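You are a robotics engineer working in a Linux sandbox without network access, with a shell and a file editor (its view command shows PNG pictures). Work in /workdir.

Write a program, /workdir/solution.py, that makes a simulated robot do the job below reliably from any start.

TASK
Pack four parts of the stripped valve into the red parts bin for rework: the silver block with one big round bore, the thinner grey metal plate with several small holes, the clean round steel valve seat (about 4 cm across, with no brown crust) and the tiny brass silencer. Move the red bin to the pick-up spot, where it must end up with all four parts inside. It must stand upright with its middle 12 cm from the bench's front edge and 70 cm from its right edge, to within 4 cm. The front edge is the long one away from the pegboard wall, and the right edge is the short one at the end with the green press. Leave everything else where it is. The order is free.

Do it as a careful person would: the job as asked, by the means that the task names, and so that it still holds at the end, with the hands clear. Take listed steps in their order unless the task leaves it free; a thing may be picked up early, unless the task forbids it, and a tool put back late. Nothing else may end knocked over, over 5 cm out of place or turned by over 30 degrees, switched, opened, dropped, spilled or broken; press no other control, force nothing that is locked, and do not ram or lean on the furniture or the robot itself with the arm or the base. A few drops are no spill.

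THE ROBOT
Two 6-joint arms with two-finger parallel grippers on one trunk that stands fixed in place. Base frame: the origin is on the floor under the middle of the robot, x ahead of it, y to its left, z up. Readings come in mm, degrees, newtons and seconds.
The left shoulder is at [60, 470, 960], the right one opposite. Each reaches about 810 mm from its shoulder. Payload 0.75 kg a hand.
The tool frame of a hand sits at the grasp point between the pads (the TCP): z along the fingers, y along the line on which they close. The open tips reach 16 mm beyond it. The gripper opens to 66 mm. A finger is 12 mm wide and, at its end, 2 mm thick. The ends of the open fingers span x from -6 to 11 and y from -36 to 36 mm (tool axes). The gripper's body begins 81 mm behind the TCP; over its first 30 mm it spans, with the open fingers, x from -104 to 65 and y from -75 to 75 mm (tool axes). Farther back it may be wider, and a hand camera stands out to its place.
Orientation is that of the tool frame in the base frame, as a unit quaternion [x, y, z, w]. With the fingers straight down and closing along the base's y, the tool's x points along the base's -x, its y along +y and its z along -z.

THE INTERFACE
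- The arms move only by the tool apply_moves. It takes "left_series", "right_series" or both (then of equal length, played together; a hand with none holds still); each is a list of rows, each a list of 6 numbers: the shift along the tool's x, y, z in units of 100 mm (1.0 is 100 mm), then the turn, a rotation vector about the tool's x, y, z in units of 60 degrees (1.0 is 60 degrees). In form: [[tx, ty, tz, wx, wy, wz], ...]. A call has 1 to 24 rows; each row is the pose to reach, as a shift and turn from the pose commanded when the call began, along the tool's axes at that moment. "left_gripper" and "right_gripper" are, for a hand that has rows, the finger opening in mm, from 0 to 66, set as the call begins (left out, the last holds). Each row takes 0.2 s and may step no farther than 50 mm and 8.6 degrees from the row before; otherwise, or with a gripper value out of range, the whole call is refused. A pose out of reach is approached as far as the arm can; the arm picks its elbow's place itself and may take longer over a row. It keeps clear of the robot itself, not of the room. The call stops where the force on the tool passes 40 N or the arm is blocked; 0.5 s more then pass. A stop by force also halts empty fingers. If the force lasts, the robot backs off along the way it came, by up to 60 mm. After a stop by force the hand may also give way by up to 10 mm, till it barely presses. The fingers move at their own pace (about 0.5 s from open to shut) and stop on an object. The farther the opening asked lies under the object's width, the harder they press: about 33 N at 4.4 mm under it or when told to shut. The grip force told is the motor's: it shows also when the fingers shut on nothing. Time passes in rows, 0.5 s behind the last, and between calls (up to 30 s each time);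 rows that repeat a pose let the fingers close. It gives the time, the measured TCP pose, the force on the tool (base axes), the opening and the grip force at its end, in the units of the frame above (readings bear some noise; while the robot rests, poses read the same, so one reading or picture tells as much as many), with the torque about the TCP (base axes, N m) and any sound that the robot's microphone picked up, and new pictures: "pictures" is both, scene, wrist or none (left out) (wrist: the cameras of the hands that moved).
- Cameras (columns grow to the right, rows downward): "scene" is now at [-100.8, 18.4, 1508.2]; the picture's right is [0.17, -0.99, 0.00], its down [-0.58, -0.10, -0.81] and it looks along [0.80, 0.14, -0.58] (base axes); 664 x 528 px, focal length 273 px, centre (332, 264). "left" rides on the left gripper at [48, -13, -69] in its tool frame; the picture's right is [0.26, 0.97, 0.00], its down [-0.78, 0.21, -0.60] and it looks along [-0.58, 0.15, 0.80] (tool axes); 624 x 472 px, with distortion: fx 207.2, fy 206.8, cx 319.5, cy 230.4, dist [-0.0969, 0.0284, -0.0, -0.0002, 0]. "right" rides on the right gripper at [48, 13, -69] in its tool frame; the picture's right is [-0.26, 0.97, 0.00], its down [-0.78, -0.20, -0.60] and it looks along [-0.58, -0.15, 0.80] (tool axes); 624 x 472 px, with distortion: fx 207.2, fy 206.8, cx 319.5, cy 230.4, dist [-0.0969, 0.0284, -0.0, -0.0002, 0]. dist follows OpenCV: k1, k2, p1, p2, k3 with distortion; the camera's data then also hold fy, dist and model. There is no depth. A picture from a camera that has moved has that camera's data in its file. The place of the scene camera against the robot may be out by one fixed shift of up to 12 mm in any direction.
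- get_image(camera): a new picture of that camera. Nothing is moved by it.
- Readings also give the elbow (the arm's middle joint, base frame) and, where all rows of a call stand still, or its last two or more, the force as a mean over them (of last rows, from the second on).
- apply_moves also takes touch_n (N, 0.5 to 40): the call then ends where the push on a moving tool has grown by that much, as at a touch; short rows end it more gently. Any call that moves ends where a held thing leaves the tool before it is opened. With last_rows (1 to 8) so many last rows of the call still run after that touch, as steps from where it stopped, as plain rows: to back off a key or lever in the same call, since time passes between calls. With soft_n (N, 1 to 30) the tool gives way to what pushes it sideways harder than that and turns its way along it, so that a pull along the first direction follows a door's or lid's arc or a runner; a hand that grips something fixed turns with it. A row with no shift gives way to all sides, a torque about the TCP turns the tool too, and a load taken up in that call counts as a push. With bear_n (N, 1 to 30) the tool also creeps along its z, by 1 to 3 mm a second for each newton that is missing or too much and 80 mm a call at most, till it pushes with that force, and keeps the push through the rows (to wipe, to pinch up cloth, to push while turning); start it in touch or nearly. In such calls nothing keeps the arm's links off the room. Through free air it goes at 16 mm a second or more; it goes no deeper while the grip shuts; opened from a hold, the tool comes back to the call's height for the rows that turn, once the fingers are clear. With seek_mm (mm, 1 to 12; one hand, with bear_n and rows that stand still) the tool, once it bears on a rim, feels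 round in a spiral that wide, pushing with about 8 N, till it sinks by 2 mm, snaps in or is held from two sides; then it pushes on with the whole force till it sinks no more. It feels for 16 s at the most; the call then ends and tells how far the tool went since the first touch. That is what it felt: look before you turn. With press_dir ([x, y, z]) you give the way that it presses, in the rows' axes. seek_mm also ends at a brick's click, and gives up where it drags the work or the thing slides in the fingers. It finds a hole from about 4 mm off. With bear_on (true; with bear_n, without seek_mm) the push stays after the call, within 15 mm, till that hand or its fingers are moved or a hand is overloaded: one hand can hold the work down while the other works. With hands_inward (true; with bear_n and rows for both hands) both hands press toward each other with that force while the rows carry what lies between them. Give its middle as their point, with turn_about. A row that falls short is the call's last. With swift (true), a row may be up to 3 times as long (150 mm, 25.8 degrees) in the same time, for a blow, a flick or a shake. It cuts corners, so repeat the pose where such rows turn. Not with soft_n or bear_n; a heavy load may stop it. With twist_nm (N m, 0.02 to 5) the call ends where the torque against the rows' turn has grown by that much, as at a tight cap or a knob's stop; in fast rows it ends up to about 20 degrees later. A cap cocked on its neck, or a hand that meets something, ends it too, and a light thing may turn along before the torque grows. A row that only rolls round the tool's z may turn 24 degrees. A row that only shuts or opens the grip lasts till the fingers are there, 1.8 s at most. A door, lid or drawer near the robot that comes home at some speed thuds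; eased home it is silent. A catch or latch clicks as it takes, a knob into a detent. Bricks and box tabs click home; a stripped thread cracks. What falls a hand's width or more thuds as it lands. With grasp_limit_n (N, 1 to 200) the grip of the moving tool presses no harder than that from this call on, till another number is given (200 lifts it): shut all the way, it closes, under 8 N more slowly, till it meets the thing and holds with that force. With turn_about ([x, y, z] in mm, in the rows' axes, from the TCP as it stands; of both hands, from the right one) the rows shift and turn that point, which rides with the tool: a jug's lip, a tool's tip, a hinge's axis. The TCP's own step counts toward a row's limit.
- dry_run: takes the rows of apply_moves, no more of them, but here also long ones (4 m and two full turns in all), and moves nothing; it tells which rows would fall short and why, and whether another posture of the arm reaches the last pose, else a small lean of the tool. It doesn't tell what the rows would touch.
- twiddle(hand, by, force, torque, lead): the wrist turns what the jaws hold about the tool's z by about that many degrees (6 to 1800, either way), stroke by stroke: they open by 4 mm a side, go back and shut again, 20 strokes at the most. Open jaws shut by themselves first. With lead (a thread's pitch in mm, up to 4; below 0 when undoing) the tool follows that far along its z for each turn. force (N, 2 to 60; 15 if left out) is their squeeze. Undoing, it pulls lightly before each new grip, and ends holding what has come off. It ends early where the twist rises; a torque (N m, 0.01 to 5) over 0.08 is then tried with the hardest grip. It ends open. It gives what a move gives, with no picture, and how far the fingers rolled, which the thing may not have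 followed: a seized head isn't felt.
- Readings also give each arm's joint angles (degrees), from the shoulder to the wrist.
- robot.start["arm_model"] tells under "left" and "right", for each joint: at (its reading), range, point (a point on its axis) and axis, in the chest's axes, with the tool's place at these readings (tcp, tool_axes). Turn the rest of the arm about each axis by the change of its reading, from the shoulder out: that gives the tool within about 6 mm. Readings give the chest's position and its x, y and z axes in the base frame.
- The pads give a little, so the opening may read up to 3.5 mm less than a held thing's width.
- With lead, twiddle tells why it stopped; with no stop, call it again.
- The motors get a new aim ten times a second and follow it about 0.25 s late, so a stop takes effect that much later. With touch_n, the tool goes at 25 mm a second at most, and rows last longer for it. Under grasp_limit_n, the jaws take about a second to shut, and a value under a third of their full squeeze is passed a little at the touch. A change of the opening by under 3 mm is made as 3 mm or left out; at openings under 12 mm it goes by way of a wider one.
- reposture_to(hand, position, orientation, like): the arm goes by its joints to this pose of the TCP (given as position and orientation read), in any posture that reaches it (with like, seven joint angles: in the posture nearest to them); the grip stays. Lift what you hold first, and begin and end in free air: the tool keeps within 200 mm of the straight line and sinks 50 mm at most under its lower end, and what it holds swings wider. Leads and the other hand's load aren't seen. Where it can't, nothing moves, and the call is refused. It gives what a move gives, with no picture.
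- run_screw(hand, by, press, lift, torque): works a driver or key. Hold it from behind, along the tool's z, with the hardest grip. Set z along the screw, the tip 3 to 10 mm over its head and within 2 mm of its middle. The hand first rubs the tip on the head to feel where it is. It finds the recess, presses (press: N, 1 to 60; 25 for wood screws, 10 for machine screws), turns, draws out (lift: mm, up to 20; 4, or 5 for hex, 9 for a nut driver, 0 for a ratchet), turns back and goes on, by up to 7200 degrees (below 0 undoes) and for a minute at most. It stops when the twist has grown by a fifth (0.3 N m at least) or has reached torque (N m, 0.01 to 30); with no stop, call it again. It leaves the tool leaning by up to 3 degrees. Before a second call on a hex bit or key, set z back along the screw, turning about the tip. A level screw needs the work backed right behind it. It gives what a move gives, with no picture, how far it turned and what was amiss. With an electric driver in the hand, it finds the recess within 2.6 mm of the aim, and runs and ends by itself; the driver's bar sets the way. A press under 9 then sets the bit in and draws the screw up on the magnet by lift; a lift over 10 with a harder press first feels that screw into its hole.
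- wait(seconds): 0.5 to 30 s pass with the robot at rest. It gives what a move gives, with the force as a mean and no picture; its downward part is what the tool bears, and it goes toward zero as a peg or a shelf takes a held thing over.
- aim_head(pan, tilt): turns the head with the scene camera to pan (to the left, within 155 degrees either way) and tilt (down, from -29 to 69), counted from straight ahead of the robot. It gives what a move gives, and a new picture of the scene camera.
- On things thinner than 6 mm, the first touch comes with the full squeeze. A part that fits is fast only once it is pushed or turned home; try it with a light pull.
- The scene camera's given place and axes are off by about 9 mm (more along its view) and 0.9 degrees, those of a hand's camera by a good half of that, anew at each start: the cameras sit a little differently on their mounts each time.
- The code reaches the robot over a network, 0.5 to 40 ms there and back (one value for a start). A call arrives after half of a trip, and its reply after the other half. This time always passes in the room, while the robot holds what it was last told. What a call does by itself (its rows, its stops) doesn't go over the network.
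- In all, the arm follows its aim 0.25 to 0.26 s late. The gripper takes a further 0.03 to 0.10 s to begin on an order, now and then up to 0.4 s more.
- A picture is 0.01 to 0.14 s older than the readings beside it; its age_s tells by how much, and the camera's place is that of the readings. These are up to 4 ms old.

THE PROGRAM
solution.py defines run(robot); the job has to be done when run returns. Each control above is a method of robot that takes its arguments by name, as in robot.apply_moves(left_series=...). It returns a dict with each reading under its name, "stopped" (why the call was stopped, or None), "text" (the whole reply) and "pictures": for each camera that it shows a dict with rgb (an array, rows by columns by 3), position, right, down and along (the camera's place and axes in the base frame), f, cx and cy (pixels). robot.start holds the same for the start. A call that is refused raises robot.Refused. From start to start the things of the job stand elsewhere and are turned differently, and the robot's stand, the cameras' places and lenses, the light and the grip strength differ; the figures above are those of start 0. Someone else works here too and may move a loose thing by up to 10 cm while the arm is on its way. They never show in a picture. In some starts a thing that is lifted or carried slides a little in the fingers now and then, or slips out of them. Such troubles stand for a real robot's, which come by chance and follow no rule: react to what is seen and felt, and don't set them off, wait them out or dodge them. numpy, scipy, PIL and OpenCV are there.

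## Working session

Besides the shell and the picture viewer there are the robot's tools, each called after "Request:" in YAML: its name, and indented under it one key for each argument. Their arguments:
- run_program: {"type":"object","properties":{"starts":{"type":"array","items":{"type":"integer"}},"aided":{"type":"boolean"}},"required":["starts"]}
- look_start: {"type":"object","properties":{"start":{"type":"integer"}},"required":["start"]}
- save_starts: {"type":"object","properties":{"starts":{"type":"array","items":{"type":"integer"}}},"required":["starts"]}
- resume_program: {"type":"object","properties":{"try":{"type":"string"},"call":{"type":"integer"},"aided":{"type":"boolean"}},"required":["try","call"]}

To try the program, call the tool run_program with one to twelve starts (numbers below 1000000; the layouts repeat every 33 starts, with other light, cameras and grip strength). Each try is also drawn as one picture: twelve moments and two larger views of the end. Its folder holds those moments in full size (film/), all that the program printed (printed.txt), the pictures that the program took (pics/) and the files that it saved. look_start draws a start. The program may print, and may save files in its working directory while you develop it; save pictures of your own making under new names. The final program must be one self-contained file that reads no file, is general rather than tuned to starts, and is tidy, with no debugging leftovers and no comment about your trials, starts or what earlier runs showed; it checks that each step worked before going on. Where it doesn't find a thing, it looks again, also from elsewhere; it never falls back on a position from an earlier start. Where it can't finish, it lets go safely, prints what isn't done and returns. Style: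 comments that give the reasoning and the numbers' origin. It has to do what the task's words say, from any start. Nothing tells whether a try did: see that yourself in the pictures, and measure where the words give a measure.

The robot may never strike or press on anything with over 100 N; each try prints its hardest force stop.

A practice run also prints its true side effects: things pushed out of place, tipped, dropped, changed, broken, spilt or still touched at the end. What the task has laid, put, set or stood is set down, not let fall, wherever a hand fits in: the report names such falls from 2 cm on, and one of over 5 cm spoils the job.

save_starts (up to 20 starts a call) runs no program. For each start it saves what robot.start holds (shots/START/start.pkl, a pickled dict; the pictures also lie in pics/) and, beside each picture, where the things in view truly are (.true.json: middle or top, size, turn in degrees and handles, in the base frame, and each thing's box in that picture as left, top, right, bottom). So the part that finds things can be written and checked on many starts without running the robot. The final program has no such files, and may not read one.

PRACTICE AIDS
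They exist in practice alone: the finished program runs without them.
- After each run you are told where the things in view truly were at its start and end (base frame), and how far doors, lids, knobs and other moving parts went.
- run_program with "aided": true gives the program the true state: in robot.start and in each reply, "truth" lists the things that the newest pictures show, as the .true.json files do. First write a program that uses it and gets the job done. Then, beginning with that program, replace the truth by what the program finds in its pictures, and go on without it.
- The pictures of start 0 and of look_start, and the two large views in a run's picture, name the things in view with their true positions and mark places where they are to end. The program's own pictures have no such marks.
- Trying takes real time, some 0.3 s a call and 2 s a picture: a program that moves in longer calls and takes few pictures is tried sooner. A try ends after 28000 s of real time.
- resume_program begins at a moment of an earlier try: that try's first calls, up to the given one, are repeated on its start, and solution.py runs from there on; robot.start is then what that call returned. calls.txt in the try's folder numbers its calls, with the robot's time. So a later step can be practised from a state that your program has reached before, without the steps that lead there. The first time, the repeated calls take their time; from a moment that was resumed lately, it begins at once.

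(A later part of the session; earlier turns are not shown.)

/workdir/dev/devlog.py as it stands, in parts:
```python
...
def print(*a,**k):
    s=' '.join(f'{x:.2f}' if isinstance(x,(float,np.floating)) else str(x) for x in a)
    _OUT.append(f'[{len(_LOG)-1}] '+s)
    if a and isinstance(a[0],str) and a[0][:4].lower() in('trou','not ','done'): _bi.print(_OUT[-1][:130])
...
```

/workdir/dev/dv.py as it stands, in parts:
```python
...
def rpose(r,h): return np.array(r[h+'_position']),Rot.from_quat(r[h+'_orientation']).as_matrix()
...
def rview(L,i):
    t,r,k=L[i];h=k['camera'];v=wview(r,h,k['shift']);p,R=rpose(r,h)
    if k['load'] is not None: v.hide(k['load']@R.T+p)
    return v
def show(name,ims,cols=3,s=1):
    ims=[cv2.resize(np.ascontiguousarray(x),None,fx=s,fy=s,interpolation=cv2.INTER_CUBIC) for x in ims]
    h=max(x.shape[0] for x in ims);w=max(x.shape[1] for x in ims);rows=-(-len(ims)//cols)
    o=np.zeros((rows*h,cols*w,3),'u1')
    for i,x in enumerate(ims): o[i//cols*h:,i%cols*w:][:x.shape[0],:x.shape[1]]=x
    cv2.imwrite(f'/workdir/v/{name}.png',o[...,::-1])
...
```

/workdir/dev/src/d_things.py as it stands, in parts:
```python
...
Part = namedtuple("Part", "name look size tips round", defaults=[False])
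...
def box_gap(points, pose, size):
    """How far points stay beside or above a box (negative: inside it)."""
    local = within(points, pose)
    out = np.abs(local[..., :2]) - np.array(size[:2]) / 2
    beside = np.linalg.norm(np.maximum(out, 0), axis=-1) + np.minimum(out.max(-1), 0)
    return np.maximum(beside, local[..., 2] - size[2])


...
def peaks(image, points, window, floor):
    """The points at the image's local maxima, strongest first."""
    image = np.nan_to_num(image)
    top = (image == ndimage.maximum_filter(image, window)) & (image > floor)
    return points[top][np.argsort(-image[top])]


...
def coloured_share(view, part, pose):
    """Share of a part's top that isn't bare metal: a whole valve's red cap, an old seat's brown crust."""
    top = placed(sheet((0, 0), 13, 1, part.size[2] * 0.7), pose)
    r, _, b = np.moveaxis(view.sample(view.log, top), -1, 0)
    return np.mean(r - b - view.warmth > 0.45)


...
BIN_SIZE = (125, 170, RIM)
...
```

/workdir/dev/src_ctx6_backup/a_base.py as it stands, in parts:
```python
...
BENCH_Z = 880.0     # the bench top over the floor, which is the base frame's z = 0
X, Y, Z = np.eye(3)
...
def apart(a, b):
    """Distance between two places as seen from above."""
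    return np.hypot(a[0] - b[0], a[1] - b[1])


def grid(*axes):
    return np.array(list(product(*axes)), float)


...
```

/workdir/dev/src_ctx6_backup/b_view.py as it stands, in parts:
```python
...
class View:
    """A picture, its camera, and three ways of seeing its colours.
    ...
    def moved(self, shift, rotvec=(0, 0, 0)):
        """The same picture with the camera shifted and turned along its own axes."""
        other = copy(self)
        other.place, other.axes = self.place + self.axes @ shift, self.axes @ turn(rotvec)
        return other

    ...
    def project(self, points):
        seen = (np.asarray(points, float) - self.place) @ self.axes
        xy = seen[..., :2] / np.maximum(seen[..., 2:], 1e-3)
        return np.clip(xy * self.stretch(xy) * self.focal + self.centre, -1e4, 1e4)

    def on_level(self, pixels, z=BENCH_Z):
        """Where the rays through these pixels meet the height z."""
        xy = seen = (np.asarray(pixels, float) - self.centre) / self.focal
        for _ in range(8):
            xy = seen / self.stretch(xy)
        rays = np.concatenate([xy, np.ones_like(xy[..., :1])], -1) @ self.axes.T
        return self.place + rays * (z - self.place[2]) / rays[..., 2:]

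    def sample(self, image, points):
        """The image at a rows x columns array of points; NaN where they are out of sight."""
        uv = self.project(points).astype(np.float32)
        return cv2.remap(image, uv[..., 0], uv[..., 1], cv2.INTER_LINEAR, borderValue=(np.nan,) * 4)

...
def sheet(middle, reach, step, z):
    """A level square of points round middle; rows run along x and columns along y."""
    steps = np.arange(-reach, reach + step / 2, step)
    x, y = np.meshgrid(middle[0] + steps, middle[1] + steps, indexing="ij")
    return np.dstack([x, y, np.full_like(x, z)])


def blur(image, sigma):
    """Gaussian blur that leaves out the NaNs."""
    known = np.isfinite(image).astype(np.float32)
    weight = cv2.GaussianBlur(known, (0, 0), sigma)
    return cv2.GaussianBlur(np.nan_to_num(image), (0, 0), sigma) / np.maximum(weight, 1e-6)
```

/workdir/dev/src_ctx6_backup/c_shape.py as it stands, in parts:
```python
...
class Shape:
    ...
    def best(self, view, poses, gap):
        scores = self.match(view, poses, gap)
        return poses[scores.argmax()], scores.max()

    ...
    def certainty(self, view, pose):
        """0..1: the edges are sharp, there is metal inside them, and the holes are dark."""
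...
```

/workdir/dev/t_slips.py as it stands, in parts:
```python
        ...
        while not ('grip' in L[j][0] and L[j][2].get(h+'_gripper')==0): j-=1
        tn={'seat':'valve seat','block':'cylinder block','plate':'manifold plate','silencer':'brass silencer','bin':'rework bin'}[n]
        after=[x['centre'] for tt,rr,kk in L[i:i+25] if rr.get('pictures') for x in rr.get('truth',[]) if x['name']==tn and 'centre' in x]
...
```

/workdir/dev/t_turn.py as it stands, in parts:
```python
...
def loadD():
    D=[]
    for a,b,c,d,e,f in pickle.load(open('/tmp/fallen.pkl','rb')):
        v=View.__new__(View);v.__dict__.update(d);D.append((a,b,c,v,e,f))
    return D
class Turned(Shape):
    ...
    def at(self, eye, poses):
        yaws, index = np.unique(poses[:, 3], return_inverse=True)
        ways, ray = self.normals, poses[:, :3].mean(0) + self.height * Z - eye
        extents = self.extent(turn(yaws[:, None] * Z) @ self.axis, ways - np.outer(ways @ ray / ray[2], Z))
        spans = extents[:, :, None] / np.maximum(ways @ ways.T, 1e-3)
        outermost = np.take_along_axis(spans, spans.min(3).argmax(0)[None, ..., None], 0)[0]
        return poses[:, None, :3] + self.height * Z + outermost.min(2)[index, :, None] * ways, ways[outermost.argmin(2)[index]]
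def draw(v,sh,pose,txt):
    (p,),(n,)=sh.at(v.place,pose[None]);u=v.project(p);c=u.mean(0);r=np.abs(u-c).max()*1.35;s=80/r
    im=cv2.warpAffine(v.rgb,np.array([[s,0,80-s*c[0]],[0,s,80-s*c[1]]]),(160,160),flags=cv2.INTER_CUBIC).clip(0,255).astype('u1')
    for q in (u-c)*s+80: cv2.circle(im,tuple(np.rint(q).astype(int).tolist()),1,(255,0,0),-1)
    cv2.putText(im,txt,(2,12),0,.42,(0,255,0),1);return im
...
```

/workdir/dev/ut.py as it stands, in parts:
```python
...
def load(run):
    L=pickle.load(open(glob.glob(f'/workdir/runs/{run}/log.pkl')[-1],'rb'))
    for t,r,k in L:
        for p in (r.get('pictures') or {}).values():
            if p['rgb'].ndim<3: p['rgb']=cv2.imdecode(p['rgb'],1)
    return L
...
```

View /workdir/v/a.png

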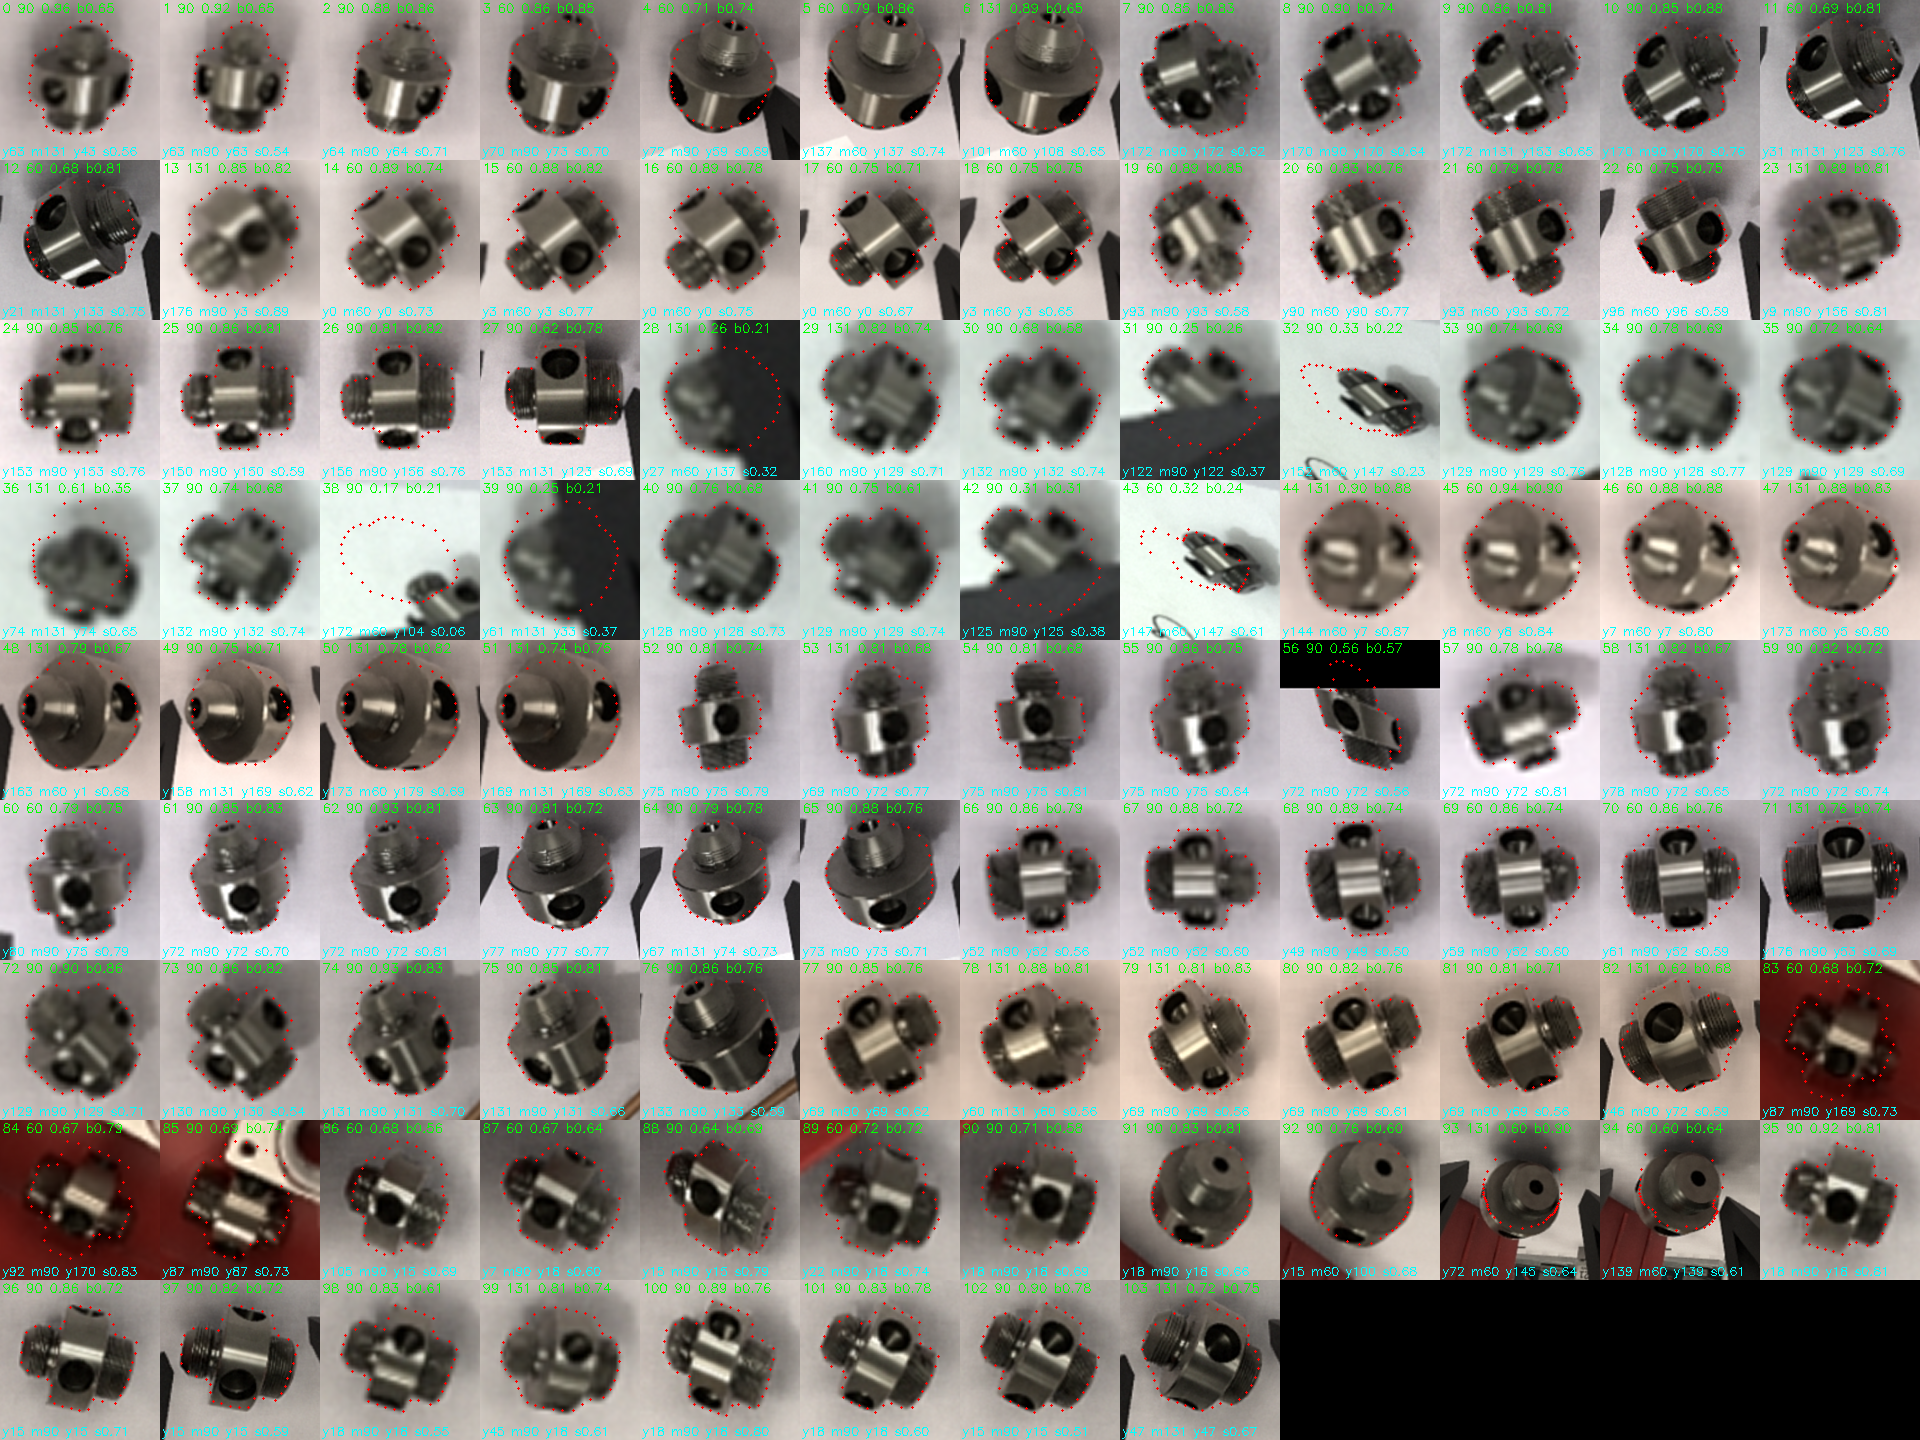

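```bash
cd /workdir/dev; cat > mk_neg.py <<'E'
from t_turn import *
import random
random.seed(1);N=[]
for d in sorted(glob.glob('/workdir/runs/02[0-5]*/log.pkl')):
    run=d.split('/')[-2];L=load(run)
    wb=[t for t in L[0][1]['truth'] if t['name']=='workbench top'][0]['top'];front=wb[0]-330
    idx=[i for i,(tag,r,k) in enumerate(L) if tag.endswith('view_of/look')]
    idx=random.sample(idx,min(len(idx),40 if run in('020_start37','023_start31','023_start76') else 8))
    for i in idx:
        tag,r,k=L[i];v=rview(L,i);p,R=rpose(r,k['camera']);mid=p+R[:,2]*(880-p[2])/R[2,2]
        points = sheet(mid, 190, 2, BENCH_Z + 20)
        bright, green = np.moveaxis(v.sample(v.tones, points), -1, 0);metal = green - bright / 2
        spots = peaks((blur(metal, 5) - blur(metal, 15)) * np.isfinite(metal), points, 15, 0.05)[:10]
        T={t['name']:t['centre'] for t in r.get('truth',[]) if 'centre' in t}
        keep=[]
        for s in spots:
            if apart(s,mid)>190 or s[0]<front: continue
            if 'valve seat' in T and apart(s,T['valve seat'])<45: continue
            if k.get('bin') is not None and box_gap(s*[1,1,0],k['bin'],BIN_SIZE)<-10: continue
            near=min(T,key=lambda n:apart(s,T[n])) if T else ''
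            keep.append((s,s[0]-front,near if T and apart(s,T[near])<35 else ''))
        d=dict(v.__dict__);N.append((run,i,{a:(b.astype('f2') if getattr(b,'ndim',0)>=2 and b.size>100 else b) for a,b in d.items()},keep))
pickle.dump(N,open('/tmp/neg.pkl','wb'));print(len(N),sum(len(n[3]) for n in N))
E
timeout 570 python mk_neg.py; ls -la /tmp/neg.pkl; free -g | head -2
```

```text
-rw-r--r-- 1 agent agent 1716203490 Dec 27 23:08 /tmp/neg.pkl
               total        used        free      shared  buff/cache   available
Mem:               3           0           3           0           0           3bash:  7957 Killed                     timeout 570 python mk_neg.py
```

```bash
cd /workdir/dev; rm /tmp/neg.pkl; python - <<'E'
s=open('mk_neg.py').read()
s=s.replace("d=dict(v.__dict__);N.append((run,i,{a:(b.astype('f2') if getattr(b,'ndim',0)>=2 and b.size>100 else b) for a,b in d.items()},keep))",
"pc=dict(r['pictures'][k['camera']]);pc['rgb']=cv2.imencode('.png',pc['rgb'])[1];N.append((run,i,pc,k['shift'],np.packbits(np.isnan(v.red)),keep))")
s=s.replace("    wb=","    import gc;gc.collect()\n    wb=").replace("pickle.dump(N","del L\npickle.dump(N").replace("run=d.split('/')[-2];L=load(run)","run=d.split('/')[-2];L=None;L=load(run)")
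open('mk_neg.py','w').write(s)
E
timeout 570 python mk_neg.py; ls -la /tmp/neg.pkl
```

```text
352 1056
-rw-r--r-- 1 agent agent 152007835 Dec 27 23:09 /tmp/neg.pkl
```

```bash
cd /workdir/dev; cat > t_turn3.py <<'E'
from t_turn import *
C=[[11.5,-17.5,0],[17.5,-7,7],[8.5,0,17.5],[5.5,0,20.5]]
K=[Turned(C,t) for t in (60,90,131)]
def fit(v,k,p,reach=16):
    place=np.r_[p[:2],880,0];wide=np.arange(-reach,reach+1,3);close=np.arange(-3,3.1,1.5);fine=np.arange(-1,1.1,.5)
    a=k.best(v,place+grid(wide,wide,[0],range(0,360,15)),3.5)[0]
    a=k.best(v,a+grid(close,close,[0],range(0,360,10)),2)[0]
    return k.best(v,a+grid(fine,fine,[0],range(-6,7,3)),1.5)
def feats(v,p):
    F=[fit(v,k,p) for k in K];j=int(np.argmax([f[1] for f in F]));k,pose=K[j],F[j][0]
    (pts,),(nn,)=k.at(v.place,pose[None]);px=np.linalg.norm(pose[:3]-v.place)/207;gap=max(1.6*px,1.5)
    S=lambda o,im=v.tones: v.sample(im,np.array([pts+o]))[0]
    across=np.linalg.norm(S(gap*nn)-S(-gap*nn),axis=1);t=np.cross(Z,nn);along=np.linalg.norm(S(gap*t)-S(-gap*t),axis=1)
    sharp=(across>2*along+.06).mean()
    d5=S(5*nn)-S(-5*nn);metal=((d5[:,1]<-.07)|(d5[:,0]<-.08)).mean()
    d3=S(3*nn)-S(-3*nn);differs=(np.hypot(*d3.T)>.25).mean();darker=(d3[:,0]>.2).mean()
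    ring=(np.linalg.norm(S(8*nn)-S(4*nn),axis=1)<.2).mean()
    red=np.mean(S(-4*nn,v.red)>.5)
    col=coloured_share(v,Part('seat',k,(36,40,38),12),pose)
    return [F[j][1],sharp,metal,differs,darker,ring,red,col,k.certainty(v,pose)],j,pose
if __name__=='__main__':
    P=[]
    for i,(run,n,tag,v,c,yaw) in enumerate(loadD()):
        if 'sight' in tag or i in (28,31,32,36,38,39,42,43,56,83,84,85): continue
        P.append((i,)+feats(v,c))
    Ng=[]
    for run,i,pc,shift,mask,keep in pickle.load(open('/tmp/neg.pkl','rb')):
        pc['rgb']=cv2.imdecode(pc['rgb'],1);v=View(pc).moved(shift);v.rgb=pc['rgb'].astype('f4');m=np.unpackbits(mask)[:v.red.size].reshape(v.red.shape)>0
        v.log[m]=v.tones[m]=v.red[m]=np.nan
        for s,ff,name in keep:
            top=v.on_level(v.project(s),BENCH_Z+19)
            f,j,pose=feats(v,top);Ng.append((run,i,ff+pose[0]-s[0],name,f,draw(v,K[j],pose,'')))
    pickle.dump((P,Ng),open('/tmp/feat.pkl','wb'))
E
time python t_turn3.py; cat > t_turn4.py <<'E'
from t_turn import *
P,Ng=pickle.load(open('/tmp/feat.pkl','rb'))
A=np.array([p[1] for p in P]);names='match sharp metal differs darker ring red col cert'.split()
front=np.array([n[2] for n in Ng]);part=np.array([n[3] in('cylinder block','manifold plate') for n in Ng]);B=np.array([n[4] for n in Ng])
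np.set_printoptions(precision=2)
def rep(name,f):
    a,b=f(A),f(B);ok=B[:,7]<.15
    print(f'{name:22s} pos',np.percentile(a,[0,5,15,50]),'neg front',np.sort(b[ok&(front<320)&~part])[-5:],'parts',np.sort(b[ok&part])[-3:],'back',np.sort(b[ok&(front>=320)])[-5:])
for i,n in enumerate(names): rep(n,lambda X:X[:,i])
rep('sharp+differs',lambda X:(X[:,1]+X[:,3])/2)
rep('sharp+darker',lambda X:(X[:,1]+X[:,4])/2)
rep('sharp+darker+ring',lambda X:(X[:,1]+X[:,4]+X[:,5])/3)
rep('sharp+differs+ring',lambda X:(X[:,1]+X[:,3]+X[:,5])/3)
sc=(B[:,1]+B[:,4])/2*(B[:,7]<.15);ims=[]
for sel in ((front<320)&~part,part,front>=320):
    for i in np.argsort(-sc*sel)[:12]:
        im=Ng[i][5].copy();cv2.putText(im,f'{sc[i]:.2f} m{B[i,0]:.2f} f{front[i]:.0f}',(2,12),0,.42,(0,255,0),1);cv2.putText(im,Ng[i][3],(2,155),0,.4,(0,255,255),1);ims.append(im)
show('a',ims,12)
E
python t_turn4.py
```

```text
match                  pos [0.62 0.65 0.66 0.7 ] neg front [0.67 0.71 0.74 0.75 0.76] parts [0.66 0.66 0.67] back [0.73 0.76 0.76 0.77 0.78]
sharp                  pos [0.61 0.64 0.67 0.78] neg front [0.75 0.81 0.81 0.81 0.81] parts [0.83 0.92 0.92] back [0.72 0.72 0.75 0.78 0.78]
metal                  pos [0.47 0.56 0.64 0.89] neg front [0.83 0.86 0.86 0.86 0.92] parts [0.86 0.86 0.89] back [0.97 0.97 1.   1.   1.  ]
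differs                pos [0.78 0.81 0.87 0.97] neg front [0.92 0.97 0.97 1.   1.  ] parts [0.86 0.89 0.89] back [0.97 0.97 1.   1.   1.  ]
darker                 pos [0.81 0.84 0.89 0.97] neg front [0.97 0.97 1.   1.   1.  ] parts [0.83 0.83 0.86] back [0.97 0.97 0.97 1.   1.  ]
ring                   pos [0.86 0.86 0.92 0.97] neg front [1. 1. 1. 1. 1.] parts [1. 1. 1.] back [1. 1. 1. 1. 1.]
red                    pos [0. 0. 0. 0.] neg front [0.47 0.47 0.5  0.5  0.53] parts [0.06 0.11 0.17] back [0.06 0.08 0.11 0.14 0.14]
col                    pos [0. 0. 0. 0.] neg front [0.14 0.15 0.15 0.15 0.15] parts [0.   0.01 0.01] back [0.07 0.08 0.08 0.1  0.15]
cert                   pos [0.62 0.66 0.73 0.81] neg front [0.62 0.62 0.65 0.67 0.71] parts [0.67 0.69 0.71] back [0.72 0.74 0.75 0.76 0.79]
sharp+differs          pos [0.71 0.72 0.77 0.88] neg front [0.82 0.83 0.86 0.9  0.9 ] parts [0.78 0.78 0.78] back [0.81 0.85 0.88 0.88 0.89]
sharp+darker           pos [0.71 0.75 0.78 0.88] neg front [0.83 0.86 0.89 0.9  0.9 ] parts [0.81 0.82 0.85] back [0.82 0.83 0.88 0.88 0.88]
sharp+darker+ring      pos [0.78 0.8  0.83 0.92] neg front [0.88 0.9  0.93 0.93 0.94] parts [0.81 0.83 0.83] back [0.85 0.86 0.87 0.9  0.9 ]
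sharp+differs+ring     pos [0.78 0.81 0.82 0.92] neg front [0.85 0.87 0.91 0.93 0.94] parts [0.79 0.79 0.8 ] back [0.85 0.85 0.86 0.9  0.91]
real	2m32.419s
user	2m17.041s
sys	0m18.136s
```

View /workdir/v/a.png

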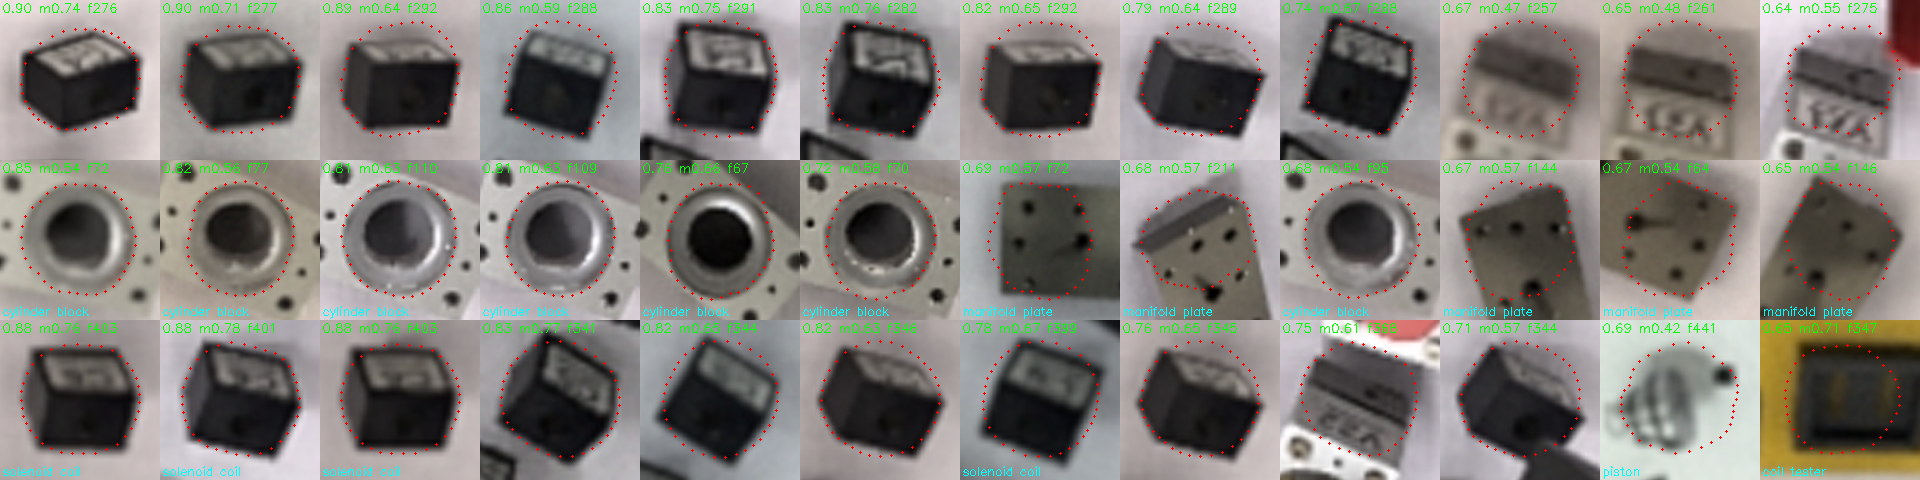

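```bash
cd /workdir/dev; cat > t_turn5.py <<'E'
from t_turn3 import *
def more(v,p):
    f,j,pose=feats(v,p);k=K[j];(pts,),(nn,)=k.at(v.place,pose[None])
    S=lambda o,im=v.tones: v.sample(im,np.array([pts+o]))[0]
    return f,S(4*nn)-S(-4*nn),S(5*nn)-S(-5*nn),np.nanpercentile(v.sample(v.tones,sheet(pose,10,1,pose[2]+19))[...,0],[25,50,75])-np.nanmedian(S(12*nn)[:,0])
P0,Ng=pickle.load(open('/tmp/feat.pkl','rb'));D=loadD()
P=[more(D[p[0]][3],D[p[0]][4]) for p in P0];del D
hard={(n[0],n[1]) for n in Ng if (n[4][1]+n[4][4])/2>.6 and n[4][7]<.15};N=[]
for run,i,pc,shift,mask,keep in pickle.load(open('/tmp/neg.pkl','rb')):
    if (run,i) not in hard: continue
    pc['rgb']=cv2.imdecode(pc['rgb'],1);v=View(pc).moved(shift);m=np.unpackbits(mask)[:v.red.size].reshape(v.red.shape)>0
    v.log[m]=v.tones[m]=v.red[m]=np.nan
    for s,ff,name in keep:
        r=more(v,v.on_level(v.project(s),BENCH_Z+19))
        if (r[0][1]+r[0][4])/2>.6 and r[0][7]<.15: N.append((r,ff,name,s))
pickle.dump((P,N),open('/tmp/feat2.pkl','wb'))
np.set_printoptions(precision=2)
print('pos median darker',np.sort([np.nanmedian(p[2][:,0]) for p in P]))
print('pos inner',np.sort([p[3][1] for p in P]))
for r,ff,name,s in sorted(N,key=lambda n:-(n[0][0][1]+n[0][0][4]))[:32]: print(f'{(r[0][1]+r[0][4])/2:.2f} f{ff:.0f} y{s[1]:.0f} {name[:12]:12s} dark {np.nanmedian(r[2][:,0]):.2f}',r[3])
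E
python t_turn5.py
```

```text
pos median darker [0.57 0.58 0.61 0.67 0.7  0.71 0.71 0.71 0.72 0.74 0.75 0.79 0.79 0.79 0.79 0.8  0.82 0.86 0.86 0.88 0.88 0.9  0.92 0.94 0.95 0.97 0.97 0.98 1.01 1.01 1.02 1.04 1.04 1.04 1.05 1.06 1.07
 1.07 1.08 1.09 1.16 1.23 1.25]
pos inner [-1.11 -1.03 -1.   -0.99 -0.95 -0.94 -0.94 -0.94 -0.94 -0.92 -0.92 -0.9  -0.9  -0.9  -0.89 -0.89 -0.89 -0.87 -0.86 -0.86 -0.86 -0.86 -0.85 -0.85 -0.85 -0.84 -0.83 -0.83 -0.82 -0.82 -0.82
 -0.82 -0.81 -0.81 -0.8  -0.8  -0.8  -0.78 -0.77 -0.77 -0.74 -0.71 -0.67]
0.90 f277 y498              dark 1.34 [-1.67 -1.54 -0.89]
0.90 f279 y522              dark 1.17 [-1.67 -1.48 -1.18]
0.89 f294 y508              dark 0.99 [-1.65 -1.53 -1.42]
0.88 f406 y510 solenoid coi dark 1.05 [-1.8  -1.58 -1.26]
0.88 f405 y511 solenoid coi dark 0.95 [-1.78 -1.56 -1.16]
0.88 f403 y577 solenoid coi dark 1.26 [-1.77 -1.56 -1.18]
0.86 f291 y592              dark 1.39 [-1.63 -1.51 -1.27]
0.85 f72 y-38 cylinder blo dark 0.18 [-1.13 -0.98 -0.48]
0.83 f344 y641              dark 1.20 [-1.79 -1.51 -1.  ]
0.83 f287 y637              dark 1.02 [-1.79 -1.51 -0.74]
0.83 f296 y584              dark 1.08 [-1.78 -1.54 -0.83]
0.82 f348 y516              dark 1.21 [-1.65 -1.49 -1.29]
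0.82 f293 y511              dark 0.95 [-1.62 -1.5  -1.27]
0.82 f347 y600              dark 1.38 [-1.77 -1.57 -1.1 ]
0.82 f76 y-29 cylinder blo dark 0.19 [-1.38 -0.95 -0.46]
0.81 f109 y-31 cylinder blo dark 0.27 [-1.18 -0.74 -0.45]
0.81 f112 y-30 cylinder blo dark 0.19 [-1.21 -0.73 -0.45]
0.79 f291 y587              dark 0.97 [-1.62 -1.5  -1.43]
0.78 f403 y592 solenoid coi dark 1.49 [-1.85 -1.64 -0.84]
0.76 f349 y517              dark 1.18 [-1.61 -1.47 -1.23]
0.76 f69 y279 cylinder blo dark 0.25 [-1.94 -1.68 -1.15]
0.75 f366 y-209              dark 0.72 [-1.13 -1.01 -0.68]
0.74 f288 y633              dark 1.40 [-1.7  -1.59 -1.43]
0.72 f69 y-38 cylinder blo dark 0.13 [-1.19 -0.99 -0.58]
0.71 f349 y591              dark 1.20 [-1.5  -1.42 -1.13]
0.69 f434 y134 piston       dark 0.40 [-0.69 -0.51 -0.34]
0.69 f76 y292 manifold pla dark 0.71 [-0.98 -0.93 -0.87]
0.68 f218 y224 manifold pla dark 0.51 [-0.84 -0.62 -0.59]
0.68 f92 y-48 cylinder blo dark 0.11 [-1.18 -0.96 -0.39]
0.67 f150 y392 manifold pla dark 0.58 [-1.04 -0.99 -0.91]
0.67 f65 y-22 manifold pla dark 0.58 [-0.95 -0.81 -0.69]
0.67 f248 y-211              dark 0.44 [-0.97 -0.82 -0.44]
numpy/lib/_nanfunctions_impl.py:1406: RuntimeWarning: All-NaN slice encountered
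  return _nanquantile_unchecked(
```

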